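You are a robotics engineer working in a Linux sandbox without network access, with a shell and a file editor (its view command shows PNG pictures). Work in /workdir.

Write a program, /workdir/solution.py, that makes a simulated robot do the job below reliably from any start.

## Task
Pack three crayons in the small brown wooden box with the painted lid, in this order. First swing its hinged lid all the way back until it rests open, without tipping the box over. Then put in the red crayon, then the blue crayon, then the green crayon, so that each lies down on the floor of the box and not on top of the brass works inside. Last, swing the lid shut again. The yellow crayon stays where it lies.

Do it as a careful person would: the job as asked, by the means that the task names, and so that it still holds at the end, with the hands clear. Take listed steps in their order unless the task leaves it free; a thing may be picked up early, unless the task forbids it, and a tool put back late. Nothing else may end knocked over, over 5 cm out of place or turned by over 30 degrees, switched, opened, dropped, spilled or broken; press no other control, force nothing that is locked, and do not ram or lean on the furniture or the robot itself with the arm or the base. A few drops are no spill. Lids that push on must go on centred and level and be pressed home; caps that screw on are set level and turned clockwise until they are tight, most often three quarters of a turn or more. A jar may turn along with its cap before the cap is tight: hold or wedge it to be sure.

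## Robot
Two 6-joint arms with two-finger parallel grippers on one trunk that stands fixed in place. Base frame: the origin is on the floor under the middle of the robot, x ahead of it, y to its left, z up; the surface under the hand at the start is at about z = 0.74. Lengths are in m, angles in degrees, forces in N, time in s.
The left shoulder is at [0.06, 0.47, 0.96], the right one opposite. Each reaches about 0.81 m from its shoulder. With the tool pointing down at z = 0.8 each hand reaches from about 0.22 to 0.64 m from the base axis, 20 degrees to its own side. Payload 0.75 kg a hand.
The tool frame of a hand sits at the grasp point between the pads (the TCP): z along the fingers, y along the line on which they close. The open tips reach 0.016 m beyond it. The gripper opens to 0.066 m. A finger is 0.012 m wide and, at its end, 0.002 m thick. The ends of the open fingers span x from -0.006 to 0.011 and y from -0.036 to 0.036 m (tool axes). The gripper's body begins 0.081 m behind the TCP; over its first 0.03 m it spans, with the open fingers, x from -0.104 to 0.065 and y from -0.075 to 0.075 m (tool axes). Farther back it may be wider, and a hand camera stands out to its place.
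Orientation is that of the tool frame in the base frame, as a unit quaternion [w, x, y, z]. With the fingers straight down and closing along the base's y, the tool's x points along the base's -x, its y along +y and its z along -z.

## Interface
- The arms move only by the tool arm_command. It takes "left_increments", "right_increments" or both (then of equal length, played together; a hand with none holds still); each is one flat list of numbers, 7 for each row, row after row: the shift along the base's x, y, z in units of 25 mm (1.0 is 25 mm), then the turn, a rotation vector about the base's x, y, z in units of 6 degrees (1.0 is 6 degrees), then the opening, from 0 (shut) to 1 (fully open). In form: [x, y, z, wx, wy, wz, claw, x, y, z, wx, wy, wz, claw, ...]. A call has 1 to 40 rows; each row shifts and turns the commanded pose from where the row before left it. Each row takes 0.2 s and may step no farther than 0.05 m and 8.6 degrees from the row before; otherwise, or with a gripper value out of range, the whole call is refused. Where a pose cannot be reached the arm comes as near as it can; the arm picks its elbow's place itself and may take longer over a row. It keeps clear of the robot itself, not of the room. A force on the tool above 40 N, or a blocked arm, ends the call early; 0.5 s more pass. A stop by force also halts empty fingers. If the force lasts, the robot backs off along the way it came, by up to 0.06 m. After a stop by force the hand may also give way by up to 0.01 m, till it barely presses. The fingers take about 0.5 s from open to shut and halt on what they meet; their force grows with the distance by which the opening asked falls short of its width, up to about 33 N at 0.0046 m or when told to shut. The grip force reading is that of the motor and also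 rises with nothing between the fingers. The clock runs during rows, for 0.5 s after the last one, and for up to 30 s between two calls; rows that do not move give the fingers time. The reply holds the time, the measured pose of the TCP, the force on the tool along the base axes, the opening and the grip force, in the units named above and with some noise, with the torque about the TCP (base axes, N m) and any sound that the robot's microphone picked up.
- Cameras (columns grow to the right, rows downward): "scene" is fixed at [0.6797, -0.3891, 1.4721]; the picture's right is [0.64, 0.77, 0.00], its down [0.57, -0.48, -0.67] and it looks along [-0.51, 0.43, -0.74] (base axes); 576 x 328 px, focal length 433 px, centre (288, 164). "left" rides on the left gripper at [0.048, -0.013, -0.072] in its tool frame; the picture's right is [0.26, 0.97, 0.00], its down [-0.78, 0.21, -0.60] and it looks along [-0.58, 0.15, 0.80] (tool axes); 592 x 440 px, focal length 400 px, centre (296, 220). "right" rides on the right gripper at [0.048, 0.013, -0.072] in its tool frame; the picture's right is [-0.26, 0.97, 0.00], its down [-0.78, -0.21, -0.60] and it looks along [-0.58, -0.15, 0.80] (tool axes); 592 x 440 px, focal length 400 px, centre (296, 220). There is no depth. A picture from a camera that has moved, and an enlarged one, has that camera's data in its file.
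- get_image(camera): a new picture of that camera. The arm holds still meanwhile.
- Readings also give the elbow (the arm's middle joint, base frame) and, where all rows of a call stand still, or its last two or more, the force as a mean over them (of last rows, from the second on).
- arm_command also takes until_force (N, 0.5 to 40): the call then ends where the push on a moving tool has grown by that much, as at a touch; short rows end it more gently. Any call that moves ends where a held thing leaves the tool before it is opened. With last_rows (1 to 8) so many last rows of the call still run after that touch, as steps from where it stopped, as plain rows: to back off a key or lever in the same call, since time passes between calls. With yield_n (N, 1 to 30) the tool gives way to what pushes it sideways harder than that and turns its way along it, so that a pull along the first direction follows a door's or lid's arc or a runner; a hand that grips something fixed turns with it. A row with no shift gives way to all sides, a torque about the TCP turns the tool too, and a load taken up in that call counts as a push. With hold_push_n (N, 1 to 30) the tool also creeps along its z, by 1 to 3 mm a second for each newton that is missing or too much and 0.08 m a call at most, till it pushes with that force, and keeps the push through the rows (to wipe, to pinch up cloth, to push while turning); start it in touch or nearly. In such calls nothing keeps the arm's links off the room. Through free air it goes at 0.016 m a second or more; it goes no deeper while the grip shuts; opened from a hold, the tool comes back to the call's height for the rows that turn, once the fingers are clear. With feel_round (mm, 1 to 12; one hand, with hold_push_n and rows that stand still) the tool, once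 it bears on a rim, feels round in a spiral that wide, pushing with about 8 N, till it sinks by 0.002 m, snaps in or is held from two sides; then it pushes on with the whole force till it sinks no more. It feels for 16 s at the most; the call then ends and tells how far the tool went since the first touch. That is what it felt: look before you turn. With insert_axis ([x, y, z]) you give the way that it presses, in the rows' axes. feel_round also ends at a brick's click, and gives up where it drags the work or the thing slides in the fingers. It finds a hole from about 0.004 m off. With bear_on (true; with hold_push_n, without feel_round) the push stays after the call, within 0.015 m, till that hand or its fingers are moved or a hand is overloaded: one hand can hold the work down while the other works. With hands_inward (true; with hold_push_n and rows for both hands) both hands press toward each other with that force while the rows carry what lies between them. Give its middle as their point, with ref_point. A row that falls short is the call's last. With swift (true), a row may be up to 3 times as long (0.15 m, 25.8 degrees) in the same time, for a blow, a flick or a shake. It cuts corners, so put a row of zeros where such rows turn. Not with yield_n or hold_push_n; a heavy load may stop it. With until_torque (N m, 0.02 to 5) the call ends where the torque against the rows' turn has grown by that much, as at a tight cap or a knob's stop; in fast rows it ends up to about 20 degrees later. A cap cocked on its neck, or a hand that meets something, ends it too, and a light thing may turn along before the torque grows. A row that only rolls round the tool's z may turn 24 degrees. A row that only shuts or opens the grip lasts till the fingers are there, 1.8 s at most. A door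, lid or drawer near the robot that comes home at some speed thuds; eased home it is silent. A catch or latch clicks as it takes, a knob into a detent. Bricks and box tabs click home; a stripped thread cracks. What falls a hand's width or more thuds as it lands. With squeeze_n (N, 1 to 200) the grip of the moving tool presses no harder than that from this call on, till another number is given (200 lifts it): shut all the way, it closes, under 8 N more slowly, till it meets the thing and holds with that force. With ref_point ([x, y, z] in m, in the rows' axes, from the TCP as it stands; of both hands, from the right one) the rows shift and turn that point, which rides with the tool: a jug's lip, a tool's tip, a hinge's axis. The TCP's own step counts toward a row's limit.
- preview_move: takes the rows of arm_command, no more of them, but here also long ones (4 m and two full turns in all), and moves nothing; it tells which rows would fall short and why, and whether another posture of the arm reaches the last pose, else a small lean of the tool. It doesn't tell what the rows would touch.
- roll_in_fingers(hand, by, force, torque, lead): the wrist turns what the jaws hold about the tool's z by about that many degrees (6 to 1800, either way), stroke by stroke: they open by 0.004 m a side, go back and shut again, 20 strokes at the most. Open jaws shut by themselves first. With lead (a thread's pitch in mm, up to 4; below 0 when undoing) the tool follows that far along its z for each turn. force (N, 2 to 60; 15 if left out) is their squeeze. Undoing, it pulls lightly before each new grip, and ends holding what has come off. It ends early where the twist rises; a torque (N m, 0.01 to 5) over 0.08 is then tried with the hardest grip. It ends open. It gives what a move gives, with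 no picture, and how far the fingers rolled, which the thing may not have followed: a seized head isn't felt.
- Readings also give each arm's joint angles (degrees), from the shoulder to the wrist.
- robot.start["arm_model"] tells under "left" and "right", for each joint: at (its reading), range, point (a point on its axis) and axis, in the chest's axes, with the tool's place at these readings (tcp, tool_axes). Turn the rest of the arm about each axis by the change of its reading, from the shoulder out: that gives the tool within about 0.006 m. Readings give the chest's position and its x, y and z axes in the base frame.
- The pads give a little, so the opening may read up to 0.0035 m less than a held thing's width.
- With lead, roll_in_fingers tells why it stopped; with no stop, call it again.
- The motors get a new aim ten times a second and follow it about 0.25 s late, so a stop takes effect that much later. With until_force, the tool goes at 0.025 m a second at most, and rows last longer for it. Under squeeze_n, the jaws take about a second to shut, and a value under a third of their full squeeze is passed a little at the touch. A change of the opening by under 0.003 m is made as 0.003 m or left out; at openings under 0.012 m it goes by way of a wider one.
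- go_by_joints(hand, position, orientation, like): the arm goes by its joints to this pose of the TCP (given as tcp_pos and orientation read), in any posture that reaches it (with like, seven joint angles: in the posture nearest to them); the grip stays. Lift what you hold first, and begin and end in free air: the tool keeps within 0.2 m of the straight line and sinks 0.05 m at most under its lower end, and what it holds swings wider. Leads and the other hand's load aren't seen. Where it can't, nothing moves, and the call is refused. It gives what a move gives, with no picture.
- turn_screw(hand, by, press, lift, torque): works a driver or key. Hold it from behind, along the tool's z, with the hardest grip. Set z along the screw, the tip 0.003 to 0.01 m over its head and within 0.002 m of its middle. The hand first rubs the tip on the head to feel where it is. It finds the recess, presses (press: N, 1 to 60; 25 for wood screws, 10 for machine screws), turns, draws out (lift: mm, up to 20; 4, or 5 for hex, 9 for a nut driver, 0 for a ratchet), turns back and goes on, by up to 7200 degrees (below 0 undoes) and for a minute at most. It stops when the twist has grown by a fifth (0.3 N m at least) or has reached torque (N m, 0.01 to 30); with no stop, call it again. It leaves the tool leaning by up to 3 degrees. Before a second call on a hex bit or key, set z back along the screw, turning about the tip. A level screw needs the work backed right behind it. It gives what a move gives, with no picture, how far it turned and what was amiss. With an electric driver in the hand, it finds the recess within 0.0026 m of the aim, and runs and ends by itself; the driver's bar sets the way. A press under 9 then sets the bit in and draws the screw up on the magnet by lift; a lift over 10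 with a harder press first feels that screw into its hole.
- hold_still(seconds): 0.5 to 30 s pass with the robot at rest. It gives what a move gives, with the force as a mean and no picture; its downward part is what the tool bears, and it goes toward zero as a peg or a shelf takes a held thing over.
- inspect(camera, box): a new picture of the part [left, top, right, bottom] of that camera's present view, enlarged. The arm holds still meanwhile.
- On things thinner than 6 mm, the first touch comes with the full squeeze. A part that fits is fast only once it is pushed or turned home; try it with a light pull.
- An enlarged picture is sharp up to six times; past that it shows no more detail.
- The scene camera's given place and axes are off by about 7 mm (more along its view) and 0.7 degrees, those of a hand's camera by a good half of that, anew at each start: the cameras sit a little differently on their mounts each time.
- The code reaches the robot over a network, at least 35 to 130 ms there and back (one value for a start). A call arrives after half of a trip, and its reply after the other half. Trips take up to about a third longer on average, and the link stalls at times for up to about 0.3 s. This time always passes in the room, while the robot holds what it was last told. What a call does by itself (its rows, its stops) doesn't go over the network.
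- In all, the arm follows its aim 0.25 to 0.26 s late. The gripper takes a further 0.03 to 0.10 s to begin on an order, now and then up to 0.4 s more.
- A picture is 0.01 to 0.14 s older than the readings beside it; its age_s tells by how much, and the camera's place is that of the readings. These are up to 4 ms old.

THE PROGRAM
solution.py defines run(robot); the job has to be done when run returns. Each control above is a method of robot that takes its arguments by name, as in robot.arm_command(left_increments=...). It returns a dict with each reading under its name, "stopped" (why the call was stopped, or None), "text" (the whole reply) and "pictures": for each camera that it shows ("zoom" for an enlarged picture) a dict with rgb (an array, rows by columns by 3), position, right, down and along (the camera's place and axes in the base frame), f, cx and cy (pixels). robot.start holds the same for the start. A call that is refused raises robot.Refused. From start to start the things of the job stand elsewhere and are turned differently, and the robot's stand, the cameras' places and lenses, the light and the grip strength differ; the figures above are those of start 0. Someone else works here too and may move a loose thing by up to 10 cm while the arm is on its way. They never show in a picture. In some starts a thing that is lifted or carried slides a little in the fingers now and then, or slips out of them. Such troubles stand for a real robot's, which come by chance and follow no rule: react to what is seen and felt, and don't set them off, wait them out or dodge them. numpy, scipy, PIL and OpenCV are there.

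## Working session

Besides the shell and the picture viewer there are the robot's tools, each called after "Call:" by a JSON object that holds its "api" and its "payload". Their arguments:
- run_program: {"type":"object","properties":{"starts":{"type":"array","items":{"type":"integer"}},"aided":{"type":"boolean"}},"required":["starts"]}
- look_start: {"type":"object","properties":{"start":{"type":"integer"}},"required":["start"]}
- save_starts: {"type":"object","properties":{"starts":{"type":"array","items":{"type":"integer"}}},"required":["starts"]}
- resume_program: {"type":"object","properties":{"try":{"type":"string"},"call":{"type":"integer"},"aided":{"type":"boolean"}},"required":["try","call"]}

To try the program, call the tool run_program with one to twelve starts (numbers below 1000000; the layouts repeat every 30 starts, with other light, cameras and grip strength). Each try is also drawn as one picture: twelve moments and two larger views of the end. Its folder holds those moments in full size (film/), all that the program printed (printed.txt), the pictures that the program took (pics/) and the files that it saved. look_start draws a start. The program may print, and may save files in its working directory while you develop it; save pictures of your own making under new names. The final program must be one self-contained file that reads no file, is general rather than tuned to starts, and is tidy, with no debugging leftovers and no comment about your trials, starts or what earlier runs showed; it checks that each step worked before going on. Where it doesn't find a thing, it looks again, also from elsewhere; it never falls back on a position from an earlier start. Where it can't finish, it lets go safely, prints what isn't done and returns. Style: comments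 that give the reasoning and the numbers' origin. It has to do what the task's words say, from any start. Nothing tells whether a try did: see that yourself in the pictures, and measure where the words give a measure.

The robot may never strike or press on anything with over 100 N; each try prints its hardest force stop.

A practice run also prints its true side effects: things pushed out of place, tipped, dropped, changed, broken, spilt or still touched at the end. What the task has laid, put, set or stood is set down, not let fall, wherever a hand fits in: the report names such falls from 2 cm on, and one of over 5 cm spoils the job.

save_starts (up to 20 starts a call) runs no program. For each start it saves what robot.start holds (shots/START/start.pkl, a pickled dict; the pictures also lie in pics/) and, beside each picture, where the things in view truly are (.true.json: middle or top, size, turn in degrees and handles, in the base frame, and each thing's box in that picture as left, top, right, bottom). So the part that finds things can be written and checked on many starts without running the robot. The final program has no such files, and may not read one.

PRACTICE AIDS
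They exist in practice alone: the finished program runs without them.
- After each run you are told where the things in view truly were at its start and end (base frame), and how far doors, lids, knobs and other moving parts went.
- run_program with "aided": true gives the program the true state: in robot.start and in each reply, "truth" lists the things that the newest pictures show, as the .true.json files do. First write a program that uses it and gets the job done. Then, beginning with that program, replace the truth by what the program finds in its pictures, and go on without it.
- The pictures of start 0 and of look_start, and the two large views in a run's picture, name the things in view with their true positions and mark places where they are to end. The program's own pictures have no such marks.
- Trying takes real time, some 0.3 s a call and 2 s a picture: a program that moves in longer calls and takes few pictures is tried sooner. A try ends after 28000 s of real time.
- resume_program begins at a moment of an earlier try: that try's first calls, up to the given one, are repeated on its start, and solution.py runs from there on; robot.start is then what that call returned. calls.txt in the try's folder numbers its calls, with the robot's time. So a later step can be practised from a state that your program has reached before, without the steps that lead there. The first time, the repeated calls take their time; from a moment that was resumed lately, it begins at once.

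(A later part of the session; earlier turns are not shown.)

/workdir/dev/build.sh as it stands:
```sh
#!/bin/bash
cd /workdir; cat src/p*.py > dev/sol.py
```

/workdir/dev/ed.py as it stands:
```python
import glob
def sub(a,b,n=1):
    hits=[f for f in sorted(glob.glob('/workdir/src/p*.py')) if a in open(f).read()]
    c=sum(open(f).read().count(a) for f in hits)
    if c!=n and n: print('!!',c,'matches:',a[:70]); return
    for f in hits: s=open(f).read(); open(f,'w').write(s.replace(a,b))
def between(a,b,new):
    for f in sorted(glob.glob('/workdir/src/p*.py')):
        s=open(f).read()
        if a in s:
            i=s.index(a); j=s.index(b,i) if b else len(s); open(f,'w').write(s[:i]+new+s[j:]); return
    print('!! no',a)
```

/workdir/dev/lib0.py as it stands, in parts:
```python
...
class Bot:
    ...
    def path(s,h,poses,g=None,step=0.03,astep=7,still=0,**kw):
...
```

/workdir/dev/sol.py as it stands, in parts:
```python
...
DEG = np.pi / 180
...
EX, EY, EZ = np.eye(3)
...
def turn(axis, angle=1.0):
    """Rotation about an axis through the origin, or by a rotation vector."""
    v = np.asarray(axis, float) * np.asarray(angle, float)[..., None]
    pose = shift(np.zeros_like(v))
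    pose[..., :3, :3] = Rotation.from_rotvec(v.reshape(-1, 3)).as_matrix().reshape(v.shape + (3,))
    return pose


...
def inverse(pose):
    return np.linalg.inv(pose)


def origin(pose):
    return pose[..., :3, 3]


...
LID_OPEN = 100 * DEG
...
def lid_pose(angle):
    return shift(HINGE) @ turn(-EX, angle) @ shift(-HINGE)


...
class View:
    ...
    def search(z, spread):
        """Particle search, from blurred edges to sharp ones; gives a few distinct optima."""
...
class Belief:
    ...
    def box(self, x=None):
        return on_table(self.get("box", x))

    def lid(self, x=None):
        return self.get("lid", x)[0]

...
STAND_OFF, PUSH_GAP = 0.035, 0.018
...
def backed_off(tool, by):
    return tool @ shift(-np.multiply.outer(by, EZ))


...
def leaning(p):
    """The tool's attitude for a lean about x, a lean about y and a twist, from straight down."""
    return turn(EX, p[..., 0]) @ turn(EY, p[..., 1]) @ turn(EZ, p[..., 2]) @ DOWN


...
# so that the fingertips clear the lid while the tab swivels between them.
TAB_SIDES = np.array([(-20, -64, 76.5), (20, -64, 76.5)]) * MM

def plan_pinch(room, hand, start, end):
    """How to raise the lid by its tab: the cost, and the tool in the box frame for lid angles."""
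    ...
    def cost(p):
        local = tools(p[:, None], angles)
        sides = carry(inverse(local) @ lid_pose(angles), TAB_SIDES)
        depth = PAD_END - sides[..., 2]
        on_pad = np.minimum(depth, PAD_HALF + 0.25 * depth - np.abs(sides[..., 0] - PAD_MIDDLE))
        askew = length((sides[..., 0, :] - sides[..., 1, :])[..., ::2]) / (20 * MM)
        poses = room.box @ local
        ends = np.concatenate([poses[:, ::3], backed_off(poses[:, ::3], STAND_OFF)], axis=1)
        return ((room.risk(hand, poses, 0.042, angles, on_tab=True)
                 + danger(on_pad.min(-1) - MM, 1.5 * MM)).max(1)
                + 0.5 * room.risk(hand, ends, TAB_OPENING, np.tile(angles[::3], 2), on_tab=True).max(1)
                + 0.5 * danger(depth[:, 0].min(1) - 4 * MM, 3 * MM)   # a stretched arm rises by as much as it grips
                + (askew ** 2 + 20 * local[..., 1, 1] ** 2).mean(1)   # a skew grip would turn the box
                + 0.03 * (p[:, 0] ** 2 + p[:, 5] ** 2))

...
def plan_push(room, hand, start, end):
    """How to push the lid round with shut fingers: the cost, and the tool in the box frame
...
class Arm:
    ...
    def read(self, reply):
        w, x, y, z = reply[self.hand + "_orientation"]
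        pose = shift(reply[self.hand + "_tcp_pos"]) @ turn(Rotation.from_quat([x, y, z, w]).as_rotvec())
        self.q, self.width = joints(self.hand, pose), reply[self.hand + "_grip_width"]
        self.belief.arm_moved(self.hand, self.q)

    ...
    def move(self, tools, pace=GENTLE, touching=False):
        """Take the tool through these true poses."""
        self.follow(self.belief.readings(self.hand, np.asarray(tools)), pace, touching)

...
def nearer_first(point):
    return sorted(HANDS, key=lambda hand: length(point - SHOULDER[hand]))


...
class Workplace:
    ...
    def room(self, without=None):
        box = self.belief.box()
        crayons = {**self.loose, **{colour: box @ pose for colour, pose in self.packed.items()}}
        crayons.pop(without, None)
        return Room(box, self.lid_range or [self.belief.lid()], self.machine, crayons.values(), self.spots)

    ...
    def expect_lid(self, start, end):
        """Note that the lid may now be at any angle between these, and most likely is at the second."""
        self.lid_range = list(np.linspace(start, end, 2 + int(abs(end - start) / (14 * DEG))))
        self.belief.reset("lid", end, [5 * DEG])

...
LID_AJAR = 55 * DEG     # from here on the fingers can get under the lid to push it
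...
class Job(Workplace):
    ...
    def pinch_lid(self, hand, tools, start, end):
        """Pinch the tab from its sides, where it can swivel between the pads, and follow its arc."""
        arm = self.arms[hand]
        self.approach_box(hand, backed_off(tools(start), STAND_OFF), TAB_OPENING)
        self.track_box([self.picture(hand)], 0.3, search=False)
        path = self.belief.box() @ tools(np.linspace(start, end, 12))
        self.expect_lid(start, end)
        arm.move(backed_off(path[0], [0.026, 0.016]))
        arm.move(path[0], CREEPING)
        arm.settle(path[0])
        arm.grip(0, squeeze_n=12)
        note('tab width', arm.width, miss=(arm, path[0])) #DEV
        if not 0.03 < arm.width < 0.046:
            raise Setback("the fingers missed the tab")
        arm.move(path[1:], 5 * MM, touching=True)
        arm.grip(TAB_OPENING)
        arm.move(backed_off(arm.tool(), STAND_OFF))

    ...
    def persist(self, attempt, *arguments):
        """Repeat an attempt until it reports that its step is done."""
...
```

View /workdir/tmp/a.png

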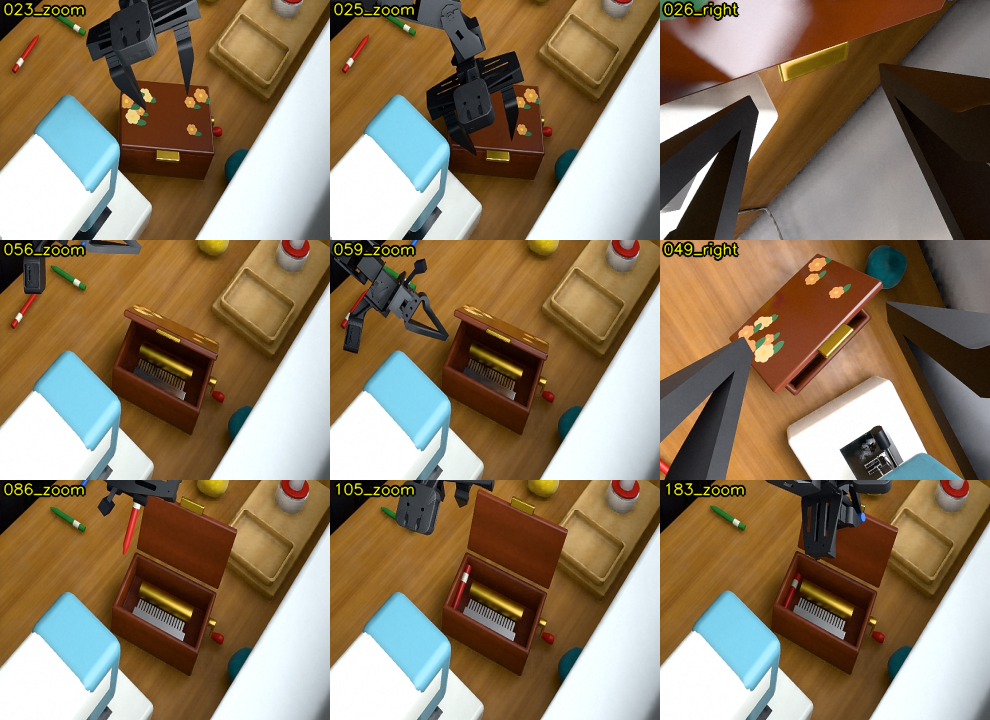

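```bash
cd /workdir/dev; for r in 039_start3437 045_start10307 040_start5243 043_start9833 046_start10553; do echo == $r; grep -E "pinch|tab width|retry|plan lid|track|##" ../runs/$r/notes.txt | awk '/plan lid False/{print; exit} {print}' | cut -c1-140 | tail -n 12; done; grep -n "LID_AJAR" ../src/*.py
```

```text
== 039_start3437
 14 track right 2 0.662 box [583 -51 39] lid 0.2 /[-0] err [-1.6 -0.8] 0.7
 14    pinch right 3.43 [-20 -26 -85 6 3 10 -30 -79 6 -0]
 14    pinch left 348 [-74 -1 90 6 13 -57 -1 89 4 9]
 14 plan lid True right 3.43 0.158 55
 17 track scene 1 0.956 box [583 -51 39] lid 0.4 /[-0] err [-1.8 -1.1] 0.6
 19 track scene 1 0.96 box [583 -51 39] lid 0.5 /[-0] err [-1.9 -1.4] 0.5
 20 track right 1 0.871 box [584 -51 39] lid 0.5 /[-0] err [-1.5 -1.6] 0.5
 26 tab width 0.0381 miss [1.5 1.6 1.3] 1.3 F [21 16.9 -0.9]
 27 retry [35 52.8 40.5 8.89 56.8 76.1]
 29 retry [35 52.3 41.2 9.7 56.4 75.9]
 38 track right 2 0.88 box [579 -40 31] lid 48.7 /[48.8] err [-0.8 -1.6] 0.5
 38 plan lid False right 0.664 48.7 100
== 045_start10307
  9 plan lid True right 4.23 4.42e-09 55
 14 track right 2 0.644 box [581 -46 39] lid 0.1 /[-0] err [-0.3 4.6] 0.6
 14    pinch right 4.02 [-18 -25 -86 6 3 4 -30 -82 6 -0]
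 14    pinch left 92.5 [-73 -11 -77 6 13 -54 -15 -93 1 7]
 14 plan lid True right 4.02 0.0553 55
 18 track scene 1 1.04 box [581 -46 39] lid 0.2 /[-0] err [-0.6 3.7] 0.5
 20 track scene 1 1.06 box [582 -47 39] lid 0.3 /[-0] err [-0.8 3] 0.5
 21 track right 1 0.981 box [580 -48 38] lid 0.3 /[-0] err [-1.9 3.3] 0.4
 24 tab width 0.0379 miss [1.5 0.5 5.4] 0.7 F [-15.8 -13.7 -0.2]
 25 retry [37.8 59.8 41.3 -19.4 52.3 91.1]
 34 track right 2 0.966 box [576 -31 29] lid 46.3 /[45.4] err [-1.8 -1.3] 0.5
 34 plan lid False right 0.682 46.3 100
== 040_start5243
 17    pinch left 3.81 [-50 -0 -90 6 11 -44 -1 -91 5 4]
 17 plan lid True right 3.05 0 55
 21 track right 2 0.753 box [556 2 37] lid 0.0 /[-0] err [0 -8.3] -0.8
 21    pinch right 2.84 [-1 -30 -83 6 -1 12 -33 -76 6 1]
 21    pinch left 3.98 [-50 -0 -90 6 11 -40 -2 -93 4 1]
 21 plan lid True right 2.84 0.0485 55
 24 track scene 1 0.924 box [556 4 38] lid 0.1 /[-0] err [0.3 -7] -0.1
 26 track scene 1 0.877 box [556 3 38] lid 0.2 /[-0] err [0.3 -7.3] -0.1
 27 track right 1 1.1 box [556 4 38] lid 0.1 /[-0] err [1.2 -7.3] -0.1
 30 tab width 0.036 miss [-1.2 -0.3 0.7] 0.3 F [22.2 16.8 1.8]
 38 track right 2 0.934 box [551 8 27] lid 53.3 /[54] err [5.9 -8.4] 0.3
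 38 plan lid False right 0.13 53.3 100
== 043_start9833
  9 plan lid True right 3.66 -5.72e-09 55
 14 track right 2 0.808 box [559 3 38] lid -0.0 /[-0] err [3 -9.5] 0.1
 14    pinch right 3.03 [0 -31 -81 6 -0 15 -34 -73 6 2]
 14    pinch left 4.36 [-50 -0 -90 6 12 -43 1 -89 6 3]
 14 plan lid True right 3.03 -0.000614 55
 17 track scene 1 1.15 box [559 4 38] lid 0.2 /[-0] err [3.2 -8.3] 0.2
 19 track scene 1 1.05 box [558 5 38] lid 0.2 /[-0] err [3.3 -7.7] 0.3
 20 track right 1 0.991 box [558 5 38] lid 0.2 /[-0] err [2.6 -7.5] 0.2
 23 tab width 0.0356 miss [0.1 0.6 1.3] 0.4 F [18.1 13.3 0.7]
 24 ## Setback: stopped in row 25 (right hand): the held thing left the tool; the commanded pose is now the measured one
 33 track right 2 0.977 box [540 10 21] lid 55.2 /[55] err [4.9 -5.9] -0.3
 33 plan lid False right 0.105 55.2 100
== 046_start10553
  9 plan lid True right 3.11 3.26e-09 55
 14 track right 2 0.841 box [556 7 38] lid -0.0 /[-0] err [2.9 -4.8] 0.4
 14    pinch right 2.95 [1 -32 -82 6 -2 15 -34 -74 6 1]
 14    pinch left 3.3 [-49 -0 -90 6 11 -45 2 -88 3 10]
 14 plan lid True right 2.95 -0.00805 55
 17 track scene 1 0.885 box [557 6 38] lid 0.1 /[-0] err [2.8 -5.7] 0.2
 19 track scene 1 0.836 box [557 6 38] lid 0.2 /[-0] err [2.7 -5.8] 0.3
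 20 track right 1 0.951 box [556 6 38] lid 0.2 /[-0] err [2.2 -5.7] 0.2
 23 tab width 0.035 miss [0.2 -0 1.8] 0.6 F [-1.5 -1 0.4]
 24 ## Setback: stopped in row 26 (right hand): the held thing left the tool; the commanded pose is now the measured one
 32 track right 2 0.862 box [543 8 24] lid 53.6 /[54] err [6 -7.6] 0.3
 32 plan lid False right 0.112 53.6 100
../src/p7_job.py:356:LID_AJAR = 55 * DEG     # from here on the fingers can get under the lid to push it
../src/p7_job.py:389:        pinch = goal > angle and angle < LID_AJAR - 15 * DEG
../src/p7_job.py:391:        for extra, end in enumerate([LID_AJAR] if pinch else [goal, (angle + goal) / 2]):
```

```bash
cd /workdir/dev; cat > t_x.py <<'E'
# box turn during the tab lift against the skew of the planned grip, over all logged runs
import glob,re
from sol import *
rows=[]
for d in sorted(glob.glob('/workdir/runs/0[34]*')):
    if int(d.split('/')[-1][:3])<33: continue
    try: T=open(d+'/notes.txt').read().splitlines()
    except OSError: continue
    P={};hand=None;b0=None;st=0
    for l in T:
        m=re.search(r'pinch (\w+) (\S+) \[(.*)\]',l)
        if m and not st: P[m[1]]=np.array(m[3].split(),float)
        m=re.search(r'plan lid True (\w+)',l)
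        if m and not st: hand=m[1]
        m=re.search(r'track .* box \[(.*?)\] lid (\S+)',l)
        if m:
            b=np.array(m[1].split(),float)
            if st:
                p=P[hand]*DEG; y0=leaning(p[:3])[:3,1]; y1=leaning(p[5:8])[:3,1]; y0=y0*np.sign(y0[0]); y1=y1*np.sign(y1[0])
                mv=turn(EZ,-b0[2]*DEG)[:2,:2]@(b-b0)[:2]
                rows.append((int(d.split('start')[-1])%30,(b[2]-b0[2]+180)%360-180,*mv,float(m[2]),y0[1]/DEG,y0[2]/DEG,y1[1]/DEG,y1[2]/DEG)); break
            b0=b
        if 'tab width' in l: st=1
R=np.array(rows); np.set_printoptions(precision=1,suppress=True,linewidth=200)
print(len(R)); print('layout turn dx dy lid | y0 z0 y1 z1'); S=R[np.abs(R[:,8])>7]; print(S[np.argsort(S[:,8])].round().astype(int))
R=R[np.abs(R[:,2:4]).max(1)<35]
c=np.linalg.lstsq(R[:,[7,8]],R[:,1],rcond=None)[0]; print(c.round(2).tolist(),R[:,1].std(),(R[:,1]-R[:,[7,8]]@c).std(), R[np.abs(R[:,8])<=7,1].std())
E
OMP_NUM_THREADS=1 python t_x.py; cat t_pinch.py | head -30
```

```text
80
layout turn dx dy lid | y0 z0 y1 z1
[[ 21   3   2   1  54  -1 -25  -9 -30]
 [ 21   5  -1   7  53   0 -23 -11 -30]
 [ 25   4  -2   7  49  -1 -24 -11 -28]
 [ 25   2   1   4  57  -1 -24 -12 -24]
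 [ 25   3   3   5  55  -1 -24 -12 -23]
 [ 25   3   4   7  57  -2 -22 -12 -22]
 [ 12   6   3   9  54 -14 -24  -7 -12]
 [ 12   6   2   2  55 -14 -26  -7 -11]
 [ 12   5   2   4  54 -14 -24  -7 -11]
 [  3  -8   5   8  53  13  20   6  13]
 [ 13  -3  -5  -2  60   3   8   9  18]
 [ 14   8  16   2   0   4  17   9  23]
 [ 14  -3  -4   0  61   6  18   9  24]
 [ 14  -3  -5  -1  59   7  19   8  24]
 [ 17  -9   7  16  46  11  22   6  29]
 [ 17  -8   3  12  49  13  22   6  30]
 [ 23 -11  -1   6  53   7  28   7  32]
 [ 23 -14  -9  10  54   7  30   7  34]
 [ 23 -17 -11  15  55   9  29   8  34]]
[0.55, -0.41] 3.7642230273988817 2.314843790601521 1.0448167455166026
import pickle,sys,time,glob,re
import sol
from sol import *
np.set_printoptions(precision=2,suppress=True,linewidth=170)
# box turn in each run during pinch
for r in sorted(glob.glob('/workdir/runs/0[234]*')):
    try: L=open(r+'/notes.txt').read().split('\n')
    except: continue
    i=[k for k,l in enumerate(L) if 'tab width' in l]
    if not i: continue
    i=i[0]
    g=lambda l:np.array(re.search(r'box \[(.*?)\]',l).group(1).split(),float)
    try:
        a=g([l for l in L[:i] if ' track ' in l][-1]); b=g([l for l in L[i:] if ' track ' in l][0]); e=g([l for l in L[i:] if ' track ' in l][-1])
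    except: continue
    if not [l for l in L[:i] if 'plan lid' in l]: continue
    pl=[l for l in L[:i] if 'plan lid' in l][-1].split()
    p=(['']+[l for l in L[:i] if 'pinch '+pl[4] in l])[-1]
    if abs(b[2]-a[2])>3 or abs(e[2]-a[2])>4 or length((e-a)[:2])>10: print(r[14:],int(r.split('start')[1])%30,a,b-a,e-a,p[6:],'left tool' if 'left the tool' in L[i+1] else '')
```

```bash
cd /workdir; cp solution.py dev/solution_050.py; cp -r src dev/src_050; cd dev; cat > e1.py <<'E'
from ed import *
sub('''        poses = room.box @ local
        ends = np.concatenate([poses[:, ::3], backed_off(poses[:, ::3], STAND_OFF)], axis=1)
''','''        # A skew grip turns the box. Friction keeps the pads square to the box, while their
        # squeeze draws them square to the rising tab; so they should be square to a lid in between.
        skew = (inverse(lid_pose(KSKEW * angles)) @ local)[..., 1, 1]
        poses = room.box @ local
        ends = np.concatenate([poses[:, ::3], backed_off(poses[:, ::3], STAND_OFF)], axis=1)
''')
sub('''(askew ** 2 + 20 * local[..., 1, 1] ** 2).mean(1)   # a skew grip would turn the box''','''(askew ** 2 + 20 * skew ** 2).mean(1)''')
sub('''TAB_SIDES = np''','''KSKEW = 0.6
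TAB_SIDES = np''')
E
python e1.py; ./build.sh
cat > t_x.py <<'E'
import pickle,glob,sol
from sol import *
sol.note=lambda *a,**k: LOG.append(a)
for lay in (17,23,21,25,12,14,3):
    d=[d for d in sorted(glob.glob('/workdir/runs/04[0-7]*')) if int(d.split('start')[-1])%30==lay and glob.glob(d+'/states.pkl')]
    for d in d[::-1]:
        S=pickle.load(open(d+'/states.pkl','rb'))
        if S and min(S)<15: break
    k=[k for k in sorted(S) if S[k]['belief'].lid()<.1 and k<26][-1]
    job=Job.__new__(Job); job.__dict__.update(S[k]); room=job.room(); hand=job.surveyor
    for K,end in ((0,55),(.6,55),(.6,42)):
        sol.KSKEW=K; LOG=[]; c,t=plan_pinch(room,hand,0,end*DEG); y=t(np.array([0,end*DEG]))[:,:3,1]; y=y*np.sign(y[:,:1])
        print(lay,hand,K,end,round(c,1),LOG[-1][-1].astype(int).tolist(),(y[:,1:]/DEG).round().astype(int).ravel().tolist())
    print('   push from 25,32,40:',[round(float(plan_push(room,hand,a*DEG,LID_OPEN)[0]),1) for a in (25,32,40)])
E
OMP_NUM_THREADS=1 python t_x.py
```

```text
17 right 0 55 4.0 [-19, -26, -86, 6, 3, 4, -31, -82, 6, 0] [12, 22, 6, 30]
17 right 0.6 55 3.7 [-20, -25, -85, 6, 3, -15, -29, -85, 6, 1] [13, 21, 12, 25]
17 right 0.6 42 3.6 [-20, -25, -85, 6, 3, -16, -27, -88, 6, 4] [13, 21, 9, 25]
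   push from 25,32,40: [10.1, 2.6, 1.8]
23 right 0 55 2.9 [0, -32, -82, 6, -1, 15, -34, -74, 6, 1] [8, 30, 7, 34]
23 right 0.6 55 2.6 [0, -32, -81, 6, -2, -1, -35, -73, 6, 1] [9, 30, 18, 31]
23 right 0.6 42 2.5 [0, -33, -80, 6, -2, -3, -34, -79, 6, 1] [10, 30, 13, 31]
   push from 25,32,40: [0.9, 0.5, 0.3]
21 left 0 55 1.9 [14, 25, -97, 6, -2, 8, 31, -104, 6, 1] [-1, -25, -10, -30]
21 left 0.6 55 1.6 [13, 25, -97, 6, -1, 0, 31, -105, 6, 2] [-2, -25, -15, -28]
21 left 0.6 42 1.5 [12, 26, -97, 6, -1, -2, 28, -100, 6, 1] [-2, -25, -11, -26]
   push from 25,32,40: [0.3, 0.2, 0.1]Traceback (most recent call last):
  File "/workdir/dev/t_x.py", line 12, in <module>
    sol.KSKEW=K; LOG=[]; c,t=plan_pinch(room,hand,0,end*DEG); y=t(np.array([0,end*DEG]))[:,:3,1]; y=y*np.sign(y[:,:1])
                             ~~~~~~~~~~^^^^^^^^^^^^^^^^^^^^^
  File "/workdir/dev/sol.py", line 1176, in plan_pinch
    options.append(plan(cost, low * 2, high * 2))
                   ~~~~^^^^^^^^^^^^^^^^^^^^^^^^^
  File "/workdir/dev/sol.py", line 1057, in plan
    values = cost(crowd)
  File "/workdir/dev/sol.py", line 1165, in cost
    return ((room.risk(hand, poses, 0.042, angles, on_tab=True)
             ~~~~~~~~~^^^^^^^^^^^^^^^^^^^^^^^^^^^^^^^^^^^^^^^^^
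  File "/workdir/dev/sol.py", line 1006, in risk
    q, wrist = joints(hand, tools), carry(tools, -WRIST_TO_TCP * EZ)
               ~~~~~~^^^^^^^^^^^^^
  File "/workdir/dev/sol.py", line 107, in joints
    wrist = carry(tool, -WRIST_TO_TCP * EZ) - SHOULDER[hand]
                                              ~~~~~~~~^^^^^^
KeyError: None
```

```bash
cd /workdir; cat > solution.py <<'E'
import sys; sys.path.insert(0,'/workdir/dev')
import harness, sol
def do(job):
    job.persist(job.get_ready); job.persist(job.swing_lid, sol.LID_OPEN); return []
sol.Job.do=do
run=harness.run
E
cp solution.py dev/stub_lid.py; ls -d runs/04[0-7]* | awk -F'start' '{ l=$2%30; if (l==21||l==25||l==12||l==3||l==14) print l, $0}'
```

```text
14 runs/040_start2534
21 runs/040_start4641
25 runs/040_start5845
25 runs/041_start5845
3 runs/043_start8763
12 runs/045_start10212
14 runs/045_start10274
21 runs/045_start10341
25 runs/045_start10375
12 runs/046_start10212
```

Call:
{"api": "run_program", "payload": {"starts": [11027,10307,9833,10553,11022,11013], "aided": true}}

```text
start 11027: the program ran to its end; ended at 142 s after 49 calls; force stops 2, the hardest at 40 N; side effects: none; picture: runs/052_start11027/film.png
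truly, at the start (base frame, m): music box lid middle [0.585, -0.05, 0.816], turned to -0.0 degrees (shut 0.0, open 100.0); wax crayon middle [0.276, -0.11, 0.745], turned 11.0 degrees; music box middle [0.584, -0.049, 0.775], turned 38.0 degrees; wax crayon middle [0.262, 0.107, 0.745], turned -170.0 degrees; wax crayon middle [0.295, -0.002, 0.745], turned 99.0 degrees; sewing run button middle [0.505, -0.26, 0.93], slid to -0.0 (shut 0.0, open 0.003); presser foot middle [0.571, -0.214, 0.858], slid to 0.0003 (shut 0.0, open 0.016); wax crayon middle [0.33, 0.27, 0.745], turned 90.0 degrees; sewing machine middle [0.552, -0.365, 0.876], turned -90.0 degrees; wool ball middle [0.483, 0.274, 0.764], turned 91.0 degrees; wool ball middle [0.482, 0.368, 0.767], turned 90.0 degrees; music box crank middle [0.648, 0.025, 0.769], turned to -0.0 degrees (shut 0.0, open 360.0); sewing machine switch middle [0.456, -0.515, 0.77], turned to -10.0 degrees (shut -10.0, open 10.0); winder cone middle [0.63, 0.35, 0.825], turned to 0.0 degrees (shut 0.0, open 360.0); wool winder middle [0.63, 0.295, 0.765], turned -90.0 degrees
truly, at the end (base frame, m): music box lid middle [0.55, 0.021, 0.866], turned to 100.0 degrees (shut 0.0, open 100.0); wax crayon middle [0.276, -0.11, 0.745], turned 11.0 degrees; music box middle [0.578, -0.044, 0.775], turned 23.0 degrees; wax crayon middle [0.262, 0.107, 0.745], turned -170.0 degrees; wax crayon middle [0.295, -0.002, 0.745], turned 99.0 degrees; music box barrel middle [0.571, -0.028, 0.778], turned to 0.1 degrees (shut 0.0, open 360.0); music box crank middle [0.66, 0.01, 0.769], turned to 0.4 degrees (shut 0.0, open 360.0); sewing machine middle [0.552, -0.365, 0.876], turned -90.0 degrees; wool ball middle [0.73, -0.001, 0.767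], turned 90.0 degrees; wool ball middle [0.482, 0.368, 0.767], turned 90.0 degrees; wax crayon middle [0.33, 0.27, 0.745], turned 90.0 degrees; cotton patch middle [0.37, 0.55, 0.74], its own corners [[0.27, 0.65, 0.74], [0.27, 0.45, 0.74], [0.47, 0.45, 0.74], [0.47, 0.65, 0.74]], 100% lying open; wool ball middle [0.483, 0.274, 0.764], turned 91.0 degrees; wool winder crank middle [0.578, 0.405, 0.795], turned to 0.0 degrees (shut 0.0, open 360.0); winder cone middle [0.63, 0.35, 0.825], turned to 0.0 degrees (shut 0.0, open 360.0)
truly, parts that move: music box lid turns from 0 (shut) to 100 (open) degrees: -0 at the start, -0 to 100 on the way, 100 at the end; sewing run button slides from 0 (shut) to 3 (open) mm: -0 at the start, -0 to -0 on the way, -0 at the end; presser foot slides from 0 (shut) to 16 (open) mm: 0.3 at the start, 0.3 to 0.3 on the way, 0.3 at the end; music box crank turns from 0 (shut) to 360 (open) degrees: -0 at the start, -0 to 0.6 on the way, 0.4 at the end; sewing machine switch turns from -10 (shut) to 10 (open) degrees: -10 at the start, -10 to -10 on the way, -10 at the end; winder cone turns from 0 (shut) to 360 (open) degrees: 0 at the start, 0 to 0 on the way, 0 at the end; wool winder crank turns from 0 (shut) to 360 (open) degrees: 0 at the start, 0 to 0 on the way, 0 at the end; bobbin winder slides from 0 (shut) to 20 (open) mm: 0 at the start, 0 to 0 on the way, 0 at the end
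calls 50 cpu 42

start 10307: the program ran to its end; ended at 146 s after 45 calls; force stops 0; side effects: none; picture: runs/052_start10307/film.png
truly, at the start (base frame, m): music box lid middle [0.585, -0.05, 0.816], turned to -0.0 degrees (shut 0.0, open 100.0); wax crayon middle [0.276, -0.11, 0.745], turned 11.0 degrees; music box middle [0.584, -0.049, 0.775], turned 38.0 degrees; wax crayon middle [0.262, 0.107, 0.745], turned -170.0 degrees; wax crayon middle [0.295, -0.002, 0.745], turned 99.0 degrees; sewing run button middle [0.505, -0.26, 0.93], slid to -0.0 (shut 0.0, open 0.003); presser foot middle [0.571, -0.214, 0.858], slid to 0.0003 (shut 0.0, open 0.016); wax crayon middle [0.33, 0.27, 0.745], turned 90.0 degrees; wool ball middle [0.483, 0.274, 0.764], turned 91.0 degrees; sewing machine middle [0.552, -0.365, 0.876], turned -90.0 degrees; music box crank middle [0.648, 0.025, 0.769], turned to -0.0 degrees (shut 0.0, open 360.0); wool ball middle [0.482, 0.368, 0.767], turned 90.0 degrees; bobbin winder middle [0.56, -0.49, 1.014], slid to 0.0 (shut 0.0, open 0.02); stitch dial middle [0.485, -0.515, 0.9], turned to 0.0 degrees (shut 0.0, open 180.0); winder cone middle [0.63, 0.35, 0.825], turned to 0.0 degrees (shut 0.0, open 360.0)
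truly, at the end (base frame, m): music box lid middle [0.542, 0.023, 0.866], turned to 100.0 degrees (shut 0.0, open 100.0); wax crayon middle [0.276, -0.11, 0.745], turned 11.0 degrees; music box middle [0.578, -0.038, 0.775], turned 31.0 degrees; wax crayon middle [0.262, 0.107, 0.745], turned -170.0 degrees; wax crayon middle [0.295, -0.002, 0.745], turned 99.0 degrees; presser foot middle [0.571, -0.214, 0.858], slid to 0.0003 (shut 0.0, open 0.016); sewing needle bar middle [0.554, -0.255, 0.875], slid to 0.0004 (shut 0.0, open 0.022); music box barrel middle [0.569, -0.023, 0.778], turned to -0.0 degrees (shut 0.0, open 360.0); sewing machine middle [0.552, -0.365, 0.876], turned -90.0 degrees; music box crank middle [0.651, 0.027, 0.769], turned to -0.2 degrees (shut 0.0, open 360.0); wool ball middle [0.73, -0.001, 0.767], turned 90.0 degrees; bobbin winder middle [0.56, -0.49, 1.014], slid to 0.0 (shut 0.0, open 0.02); wool ball middle [0.482, 0.368, 0.767], turned 90.0 degrees; wax crayon middle [0.33, 0.27, 0.745], turned 90.0 degrees; cotton patch middle [0.37, 0.55, 0.74], its own corners [[0.27, 0.65, 0.74], [0.27, 0.45, 0.74], [0.47, 0.45, 0.74], [0.47, 0.65, 0.74]], 100% lying open; stitch dial middle [0.485, -0.515, 0.9], turned to 0.0 degrees (shut 0.0, open 180.0)
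truly, parts that move: music box lid turns from 0 (shut) to 100 (open) degrees: -0 at the start, -0 to 100 on the way, 100 at the end; sewing run button slides from 0 (shut) to 3 (open) mm: -0 at the start, -0 to -0 on the way, -0 at the end; presser foot slides from 0 (shut) to 16 (open) mm: 0.3 at the start, 0.3 to 0.3 on the way, 0.3 at the end; music box crank turns from 0 (shut) to 360 (open) degrees: -0 at the start, -0.2 to -0 on the way, -0.2 at the end; bobbin winder slides from 0 (shut) to 20 (open) mm: 0 at the start, 0 to 0 on the way, 0 at the end; stitch dial turns from 0 (shut) to 180 (open) degrees: 0 at the start, 0 to 0 on the way, 0 at the end; winder cone turns from 0 (shut) to 360 (open) degrees: 0 at the start, 0 to 0 on the way, 0 at the end; wool winder crank turns from 0 (shut) to 360 (open) degrees: 0 at the start, 0 to 0 on the way, 0 at the end
calls 46 cpu 52

start 9833: the program ran to its end; ended at 128 s after 45 calls; force stops 0; side effects: none; picture: runs/052_start9833/film.png
truly, at the start (base frame, m): music box lid middle [0.552, 0.008, 0.816], turned to -0.0 degrees (shut 0.0, open 100.0); wax crayon middle [0.316, -0.111, 0.745], turned -56.0 degrees; music box middle [0.551, 0.009, 0.775], turned 38.0 degrees; wax crayon middle [0.42, 0.154, 0.745], turned -48.0 degrees; wax crayon middle [0.298, 0.124, 0.745], turned 50.0 degrees; sewing run button middle [0.555, -0.26, 0.93], slid to -0.0 (shut 0.0, open 0.003); wax crayon middle [0.38, 0.27, 0.745], turned 90.0 degrees; sewing needle bar middle [0.604, -0.255, 0.875], slid to 0.0004 (shut 0.0, open 0.022); presser foot middle [0.621, -0.214, 0.858], slid to 0.0003 (shut 0.0, open 0.016); wool ball middle [0.533, 0.274, 0.764], turned 91.0 degrees; wool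 ball middle [0.532, 0.368, 0.767], turned 90.0 degrees; music box crank middle [0.616, 0.082, 0.769], turned to -0.0 degrees (shut 0.0, open 360.0); sewing machine middle [0.602, -0.365, 0.876], turned -90.0 degrees
truly, at the end (base frame, m): music box lid middle [0.506, 0.082, 0.866], turned to 100.0 degrees (shut 0.0, open 100.0); wax crayon middle [0.316, -0.111, 0.745], turned -56.0 degrees; music box middle [0.54, 0.02, 0.775], turned 29.0 degrees; wax crayon middle [0.42, 0.154, 0.745], turned -48.0 degrees; wax crayon middle [0.298, 0.124, 0.745], turned 50.0 degrees; presser foot middle [0.621, -0.214, 0.858], slid to 0.0003 (shut 0.0, open 0.016); music box barrel middle [0.532, 0.036, 0.778], turned to -0.0 degrees (shut 0.0, open 360.0); music box crank middle [0.616, 0.082, 0.769], turned to -0.0 degrees (shut 0.0, open 360.0); wool ball middle [0.78, -0.001, 0.767], turned 90.0 degrees; sewing machine middle [0.602, -0.365, 0.876], turned -90.0 degrees; wax crayon middle [0.38, 0.27, 0.745], turned 90.0 degrees; cotton patch middle [0.42, 0.55, 0.74], its own corners [[0.32, 0.65, 0.74], [0.32, 0.45, 0.74], [0.52, 0.45, 0.74], [0.52, 0.65, 0.74]], 100% lying open; wool ball middle [0.532, 0.368, 0.767], turned 90.0 degrees; wool ball middle [0.533, 0.274, 0.764], turned 91.0 degrees; wool winder crank middle [0.628, 0.405, 0.795], turned to 0.0 degrees (shut 0.0, open 360.0)
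truly, parts that move: music box lid turns from 0 (shut) to 100 (open) degrees: -0 at the start, -0 to 100 on the way, 100 at the end; sewing run button slides from 0 (shut) to 3 (open) mm: -0 at the start, -0 to -0 on the way, -0 at the end; sewing needle bar slides from 0 (shut) to 22 (open) mm: 0.4 at the start, 0.4 to 0.4 on the way, 0.4 at the end; presser foot slides from 0 (shut) to 16 (open) mm: 0.3 at the start, 0.3 to 0.3 on the way, 0.3 at the end; music box crank turns from 0 (shut) to 360 (open) degrees: -0 at the start, -0 to -0 on the way, -0 at the end; wool winder crank turns from 0 (shut) to 360 (open) degrees: 0 at the start, 0 to 0 on the way, 0 at the end; stitch dial turns from 0 (shut) to 180 (open) degrees: 0 at the start, 0 to 0 on the way, 0 at the end; bobbin winder slides from 0 (shut) to 20 (open) mm: 0 at the start, 0 to 0 on the way, 0 at the end
calls 46 cpu 42

start 10553: the program ran to its end; ended at 121 s after 45 calls; force stops 0; side effects: none; picture: runs/052_start10553/film.png
truly, at the start (base frame, m): music box lid middle [0.552, 0.008, 0.816], turned to -0.0 degrees (shut 0.0, open 100.0); wax crayon middle [0.316, -0.111, 0.745], turned -56.0 degrees; music box middle [0.551, 0.009, 0.775], turned 38.0 degrees; wax crayon middle [0.42, 0.154, 0.745], turned -48.0 degrees; wax crayon middle [0.298, 0.124, 0.745], turned 50.0 degrees; sewing run button middle [0.555, -0.26, 0.93], slid to -0.0 (shut 0.0, open 0.003); sewing needle bar middle [0.604, -0.255, 0.875], slid to 0.0004 (shut 0.0, open 0.022); presser foot middle [0.621, -0.214, 0.858], slid to 0.0003 (shut 0.0, open 0.016); wax crayon middle [0.38, 0.27, 0.745], turned 90.0 degrees; wool ball middle [0.533, 0.274, 0.764], turned 91.0 degrees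; sewing machine middle [0.603, -0.365, 0.876], turned -90.0 degrees; music box crank middle [0.616, 0.083, 0.769], turned to -0.0 degrees (shut 0.0, open 360.0)
truly, at the end (base frame, m): music box lid middle [0.502, 0.077, 0.866], turned to 100.0 degrees (shut 0.0, open 100.0); wax crayon middle [0.316, -0.111, 0.745], turned -56.0 degrees; music box middle [0.533, 0.013, 0.775], turned 26.0 degrees; wax crayon middle [0.42, 0.154, 0.745], turned -48.0 degrees; wax crayon middle [0.298, 0.124, 0.745], turned 50.0 degrees; music box barrel middle [0.525, 0.029, 0.778], turned to -0.0 degrees (shut 0.0, open 360.0); music box crank middle [0.611, 0.072, 0.769], turned to -0.0 degrees (shut 0.0, open 360.0); wool ball middle [0.533, 0.274, 0.764], turned 91.0 degrees; wax crayon middle [0.38, 0.27, 0.745], turned 90.0 degrees; presser foot middle [0.621, -0.214, 0.858], slid to 0.0003 (shut 0.0, open 0.016); cotton patch middle [0.42, 0.55, 0.74], its own corners [[0.32, 0.65, 0.74], [0.32, 0.45, 0.74], [0.52, 0.45, 0.74], [0.52, 0.65, 0.74]], 100% lying open; sewing needle bar middle [0.604, -0.255, 0.875], slid to 0.0004 (shut 0.0, open 0.022); wool ball middle [0.531, 0.368, 0.767], turned 90.0 degrees; wool winder crank middle [0.628, 0.405, 0.795], turned to 0.0 degrees (shut 0.0, open 360.0); winder cone middle [0.68, 0.35, 0.825], turned to 0.0 degrees (shut 0.0, open 360.0)
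truly, parts that move: music box lid turns from 0 (shut) to 100 (open) degrees: -0 at the start, -0 to 100 on the way, 100 at the end; sewing run button slides from 0 (shut) to 3 (open) mm: -0 at the start, -0 to -0 on the way, -0 at the end; sewing needle bar slides from 0 (shut) to 22 (open) mm: 0.4 at the start, 0.4 to 0.4 on the way, 0.4 at the end; presser foot slides from 0 (shut) to 16 (open) mm: 0.3 at the start, 0.3 to 0.3 on the way, 0.3 at the end; music box crank turns from 0 (shut) to 360 (open) degrees: -0 at the start, -0 to -0 on the way, -0 at the end; wool winder crank turns from 0 (shut) to 360 (open) degrees: 0 at the start, 0 to 0 on the way, 0 at the end; bobbin winder slides from 0 (shut) to 20 (open) mm: 0 at the start, 0 to 0 on the way, 0 at the end; stitch dial turns from 0 (shut) to 180 (open) degrees: 0 at the start, 0 to 0 on the way, 0 at the end
Setback: stopped in row 26 (right hand): the held thing left the tool; the commanded pose is now the measured one
calls 46 cpu 40

start 11022: the program ran to its end; ended at 129 s after 45 calls; force stops 0; side effects: none; picture: runs/052_start11022/film.png
truly, at the start (base frame, m): music box lid middle [0.547, 0.028, 0.816], turned to -0.0 degrees (shut 0.0, open 100.0); wax crayon middle [0.221, -0.127, 0.745], turned -107.0 degrees; music box middle [0.546, 0.027, 0.775], turned 116.0 degrees; wax crayon middle [0.253, 0.315, 0.745], turned -94.0 degrees; wax crayon middle [0.286, 0.11, 0.745], turned 123.0 degrees; sewing run button middle [0.455, -0.26, 0.93], slid to -0.0 (shut 0.0, open 0.003); presser foot middle [0.521, -0.214, 0.858], slid to 0.0003 (shut 0.0, open 0.016); music box crank middle [0.488, 0.106, 0.769], turned to -0.0 degrees (shut 0.0, open 360.0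); wax crayon middle [0.28, 0.27, 0.745], turned 90.0 degrees; wool ball middle [0.433, 0.274, 0.764], turned 91.0 degrees; sewing machine middle [0.502, -0.365, 0.876], turned -90.0 degrees; wool ball middle [0.432, 0.368, 0.767], turned 90.0 degrees; winder cone middle [0.58, 0.35, 0.825], turned to 0.0 degrees (shut 0.0, open 360.0); wool ball middle [0.68, -0.001, 0.767], turned 90.0 degrees; bobbin winder middle [0.51, -0.49, 1.014], slid to 0.0 (shut 0.0, open 0.02); wool winder crank middle [0.528, 0.405, 0.795], turned to 0.0 degrees (shut 0.0, open 360.0)
truly, at the end (base frame, m): music box lid middle [0.477, -0.015, 0.866], turned to 100.0 degrees (shut 0.0, open 100.0); wax crayon middle [0.221, -0.127, 0.745], turned -107.0 degrees; music box middle [0.537, 0.022, 0.775], turned 122.0 degrees; wax crayon middle [0.253, 0.315, 0.745], turned -94.0 degrees; wax crayon middle [0.286, 0.11, 0.745], turned 123.0 degrees; bobbin winder middle [0.51, -0.49, 1.014], slid to 0.0 (shut 0.0, open 0.02); music box barrel middle [0.522, 0.013, 0.778], turned to 0.0 degrees (shut 0.0, open 360.0); music box crank middle [0.471, 0.095, 0.769], turned to 0.0 degrees (shut 0.0, open 360.0); stitch dial middle [0.435, -0.515, 0.9], turned to 0.0 degrees (shut 0.0, open 180.0); wool ball middle [0.68, -0.001, 0.767], turned 90.0 degrees; sewing hand wheel middle [0.51, -0.584, 0.945], turned to 0.0 degrees (shut 0.0, open 360.0); winder cone middle [0.58, 0.35, 0.825], turned to 0.0 degrees (shut 0.0, open 360.0); sewing machine middle [0.502, -0.365, 0.876], turned -90.0 degrees; wool ball middle [0.433, 0.274, 0.764], turned 91.0 degrees; wool winder middle [0.58, 0.295, 0.765], turned -90.0 degrees; presser foot middle [0.521, -0.214, 0.858], slid to 0.0003 (shut 0.0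, open 0.016)
truly, parts that move: music box lid turns from 0 (shut) to 100 (open) degrees: -0 at the start, -0 to 100 on the way, 100 at the end; sewing run button slides from 0 (shut) to 3 (open) mm: -0 at the start, -0 to -0 on the way, -0 at the end; presser foot slides from 0 (shut) to 16 (open) mm: 0.3 at the start, 0.3 to 0.3 on the way, 0.3 at the end; music box crank turns from 0 (shut) to 360 (open) degrees: -0 at the start, -0 to -0 on the way, 0 at the end; winder cone turns from 0 (shut) to 360 (open) degrees: 0 at the start, 0 to 0 on the way, 0 at the end; bobbin winder slides from 0 (shut) to 20 (open) mm: 0 at the start, 0 to 0 on the way, 0 at the end; wool winder crank turns from 0 (shut) to 360 (open) degrees: 0 at the start, 0 to 0 on the way, 0 at the end; lantern crank turns from 0 (shut) to 360 (open) degrees: -0 at the start, -0 to -0 on the way, -0 at the end
calls 46 cpu 45

start 11013: the program ran to its end; ended at 123 s after 45 calls; force stops 0; side effects: none; picture: runs/052_start11013/film.png
truly, at the start (base frame, m): music box lid middle [0.644, 0.166, 0.816], turned to -0.0 degrees (shut 0.0, open 100.0); wax crayon middle [0.522, -0.209, 0.745], turned -145.0 degrees; music box middle [0.644, 0.168, 0.775], turned -5.0 degrees; wax crayon middle [0.343, 0.101, 0.745], turned 32.0 degrees; wax crayon middle [0.455, -0.066, 0.745], turned -73.0 degrees; wool ball middle [0.396, 0.288, 0.764], turned 136.0 degrees; wax crayon middle [0.29, 0.177, 0.745], turned 135.0 degrees; wool ball middle [0.328, 0.353, 0.767], turned 135.0 degrees; winder cone middle [0.445, 0.445, 0.825], turned to 0.0 degrees (shut 0.0, open 360.0); wool winder crank middle [0.37, 0.448, 0.795], turned to 0.0 degrees (shut 0.0, open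 360.0); wool winder middle [0.484, 0.407, 0.765], turned -45.0 degrees; cotton patch middle [0.12, 0.403, 0.74], its own corners [[-0.021, 0.403, 0.74], [0.12, 0.262, 0.74], [0.262, 0.403, 0.74], [0.12, 0.544, 0.74]], 100% lying open; lantern switch middle [0.31, 0.581, 0.79], turned to -10.0 degrees (shut -10.0, open 10.0)
truly, at the end (base frame, m): music box lid middle [0.664, 0.236, 0.866], turned to 100.0 degrees (shut 0.0, open 100.0); wax crayon middle [0.522, -0.209, 0.745], turned -145.0 degrees; music box middle [0.644, 0.168, 0.775], turned -16.0 degrees; wax crayon middle [0.343, 0.101, 0.745], turned 32.0 degrees; wax crayon middle [0.455, -0.066, 0.745], turned -73.0 degrees; music box barrel middle [0.649, 0.185, 0.778], turned to -0.0 degrees (shut 0.0, open 360.0); music box crank middle [0.741, 0.158, 0.769], turned to -0.0 degrees (shut 0.0, open 360.0); wool ball middle [0.764, 0.267, 0.767], turned 135.0 degrees; wool ball middle [0.396, 0.288, 0.764], turned 136.0 degrees; wool winder middle [0.484, 0.407, 0.765], turned -45.0 degrees; wax crayon middle [0.29, 0.177, 0.745], turned 135.0 degrees; winder cone middle [0.445, 0.445, 0.825], turned to 0.0 degrees (shut 0.0, open 360.0); sewing machine middle [0.896, -0.115, 0.876], turned -45.0 degrees; wool ball middle [0.328, 0.353, 0.767], turned 135.0 degrees
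truly, parts that move: music box lid turns from 0 (shut) to 100 (open) degrees: -0 at the start, -0 to 100 on the way, 100 at the end; winder cone turns from 0 (shut) to 360 (open) degrees: 0 at the start, 0 to 0 on the way, 0 at the end; wool winder crank turns from 0 (shut) to 360 (open) degrees: 0 at the start, 0 to 0 on the way, 0 at the end; lantern switch turns from -10 (shut) to 10 (open) degrees: -10 at the start, -10 to -10 on the way, -10 at the end; lantern crank turns from 0 (shut) to 360 (open) degrees: -0 at the start, -0 to -0 on the way, -0 at the end; music box crank turns from 0 (shut) to 360 (open) degrees: -0 at the start, -0 to -0 on the way, -0 at the end; presser foot slides from 0 (shut) to 16 (open) mm: 0.3 at the start, 0.3 to 0.3 on the way, 0.3 at the end; sewing needle bar slides from 0 (shut) to 22 (open) mm: 0.4 at the start, 0.4 to 0.4 on the way, 0.4 at the end
calls 46 cpu 32
```

```bash
cd /workdir/dev; cat > e1.py <<'E'
from ed import *
sub('''KSKEW = 0.6
''','')
sub('KSKEW * angles','0.6 * angles')
sub('''        pinch = goal > angle and angle < LID_AJAR - 15 * DEG
        planner, options = plan_pinch if pinch else plan_push, []
        for extra, end in enumerate([LID_AJAR] if pinch else [goal, (angle + goal) / 2]):
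            for hand in sorted(nearer_first(origin(room.box)), key=lambda hand: hand != self.surveyor):
                cost, tools = planner(room, hand, angle, end)
                options.append((cost + 0.5 * extra + 0.3 * (hand != self.surveyor), hand, tools, pinch, end))
''','''        ways, options = [], []
        if goal < angle or angle > LID_AJAR:
            ways += [(False, goal), (False, (angle + goal) / 2)]
        if goal > angle and angle < LID_RAISED - 15 * DEG:
            ways += [(True, LID_RAISED)]
        for extra, (pinch, end) in enumerate(ways):
            for hand in sorted(nearer_first(origin(room.box)), key=lambda hand: hand != self.surveyor):
                cost, tools = (plan_pinch if pinch else plan_push)(room, hand, angle, end)
                options.append((cost + 0.5 * extra + 0.3 * (hand != self.surveyor), hand, tools, pinch, end))
''')
sub('''LID_AJAR = 55 * DEG     # from here on the fingers can get under the lid to push it
''','''LID_AJAR = 30 * DEG     # from here on the fingers can get under the lid to push it,
LID_RAISED = 55 * DEG   # and from here on with ease
''')
sub('''        path = self.belief.box() @ tools(np.linspace(start, end, 12))
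        self.expect_lid(start, end)
        arm.move(backed_off(path[0], [0.026, 0.016]))
''','''        # A grip that is tilted sideways twists the box ever more as the tab rises, so it ends sooner.
        end -= 0.5 * abs(tools(start)[2, 1]) * (end - start)
        path = self.belief.box() @ tools(np.linspace(start, end, 12))
        self.expect_lid(start, end)
        arm.move(backed_off(path[0], [0.026, 0.016]))
''')
E
python e1.py; ./build.sh; grep -n "LID_AJAR\|LID_RAISED" sol.py; sed -n '/^# The spot on each side/,/^TAB_SIDES/p' sol.py
```

```text
1878:LID_AJAR = 30 * DEG     # from here on the fingers can get under the lid to push it,
1879:LID_RAISED = 55 * DEG   # and from here on with ease
1913:        if goal < angle or angle > LID_AJAR:
1915:        if goal > angle and angle < LID_RAISED - 15 * DEG:
1916:            ways += [(True, LID_RAISED)]
# The spot on each side of the tab that the pads should cover: near its free end,
# so that the fingertips clear the lid while the tab swivels between them.
TAB_SIDES = np.array([(-20, -64, 76.5), (20, -64, 76.5)]) * MM
```

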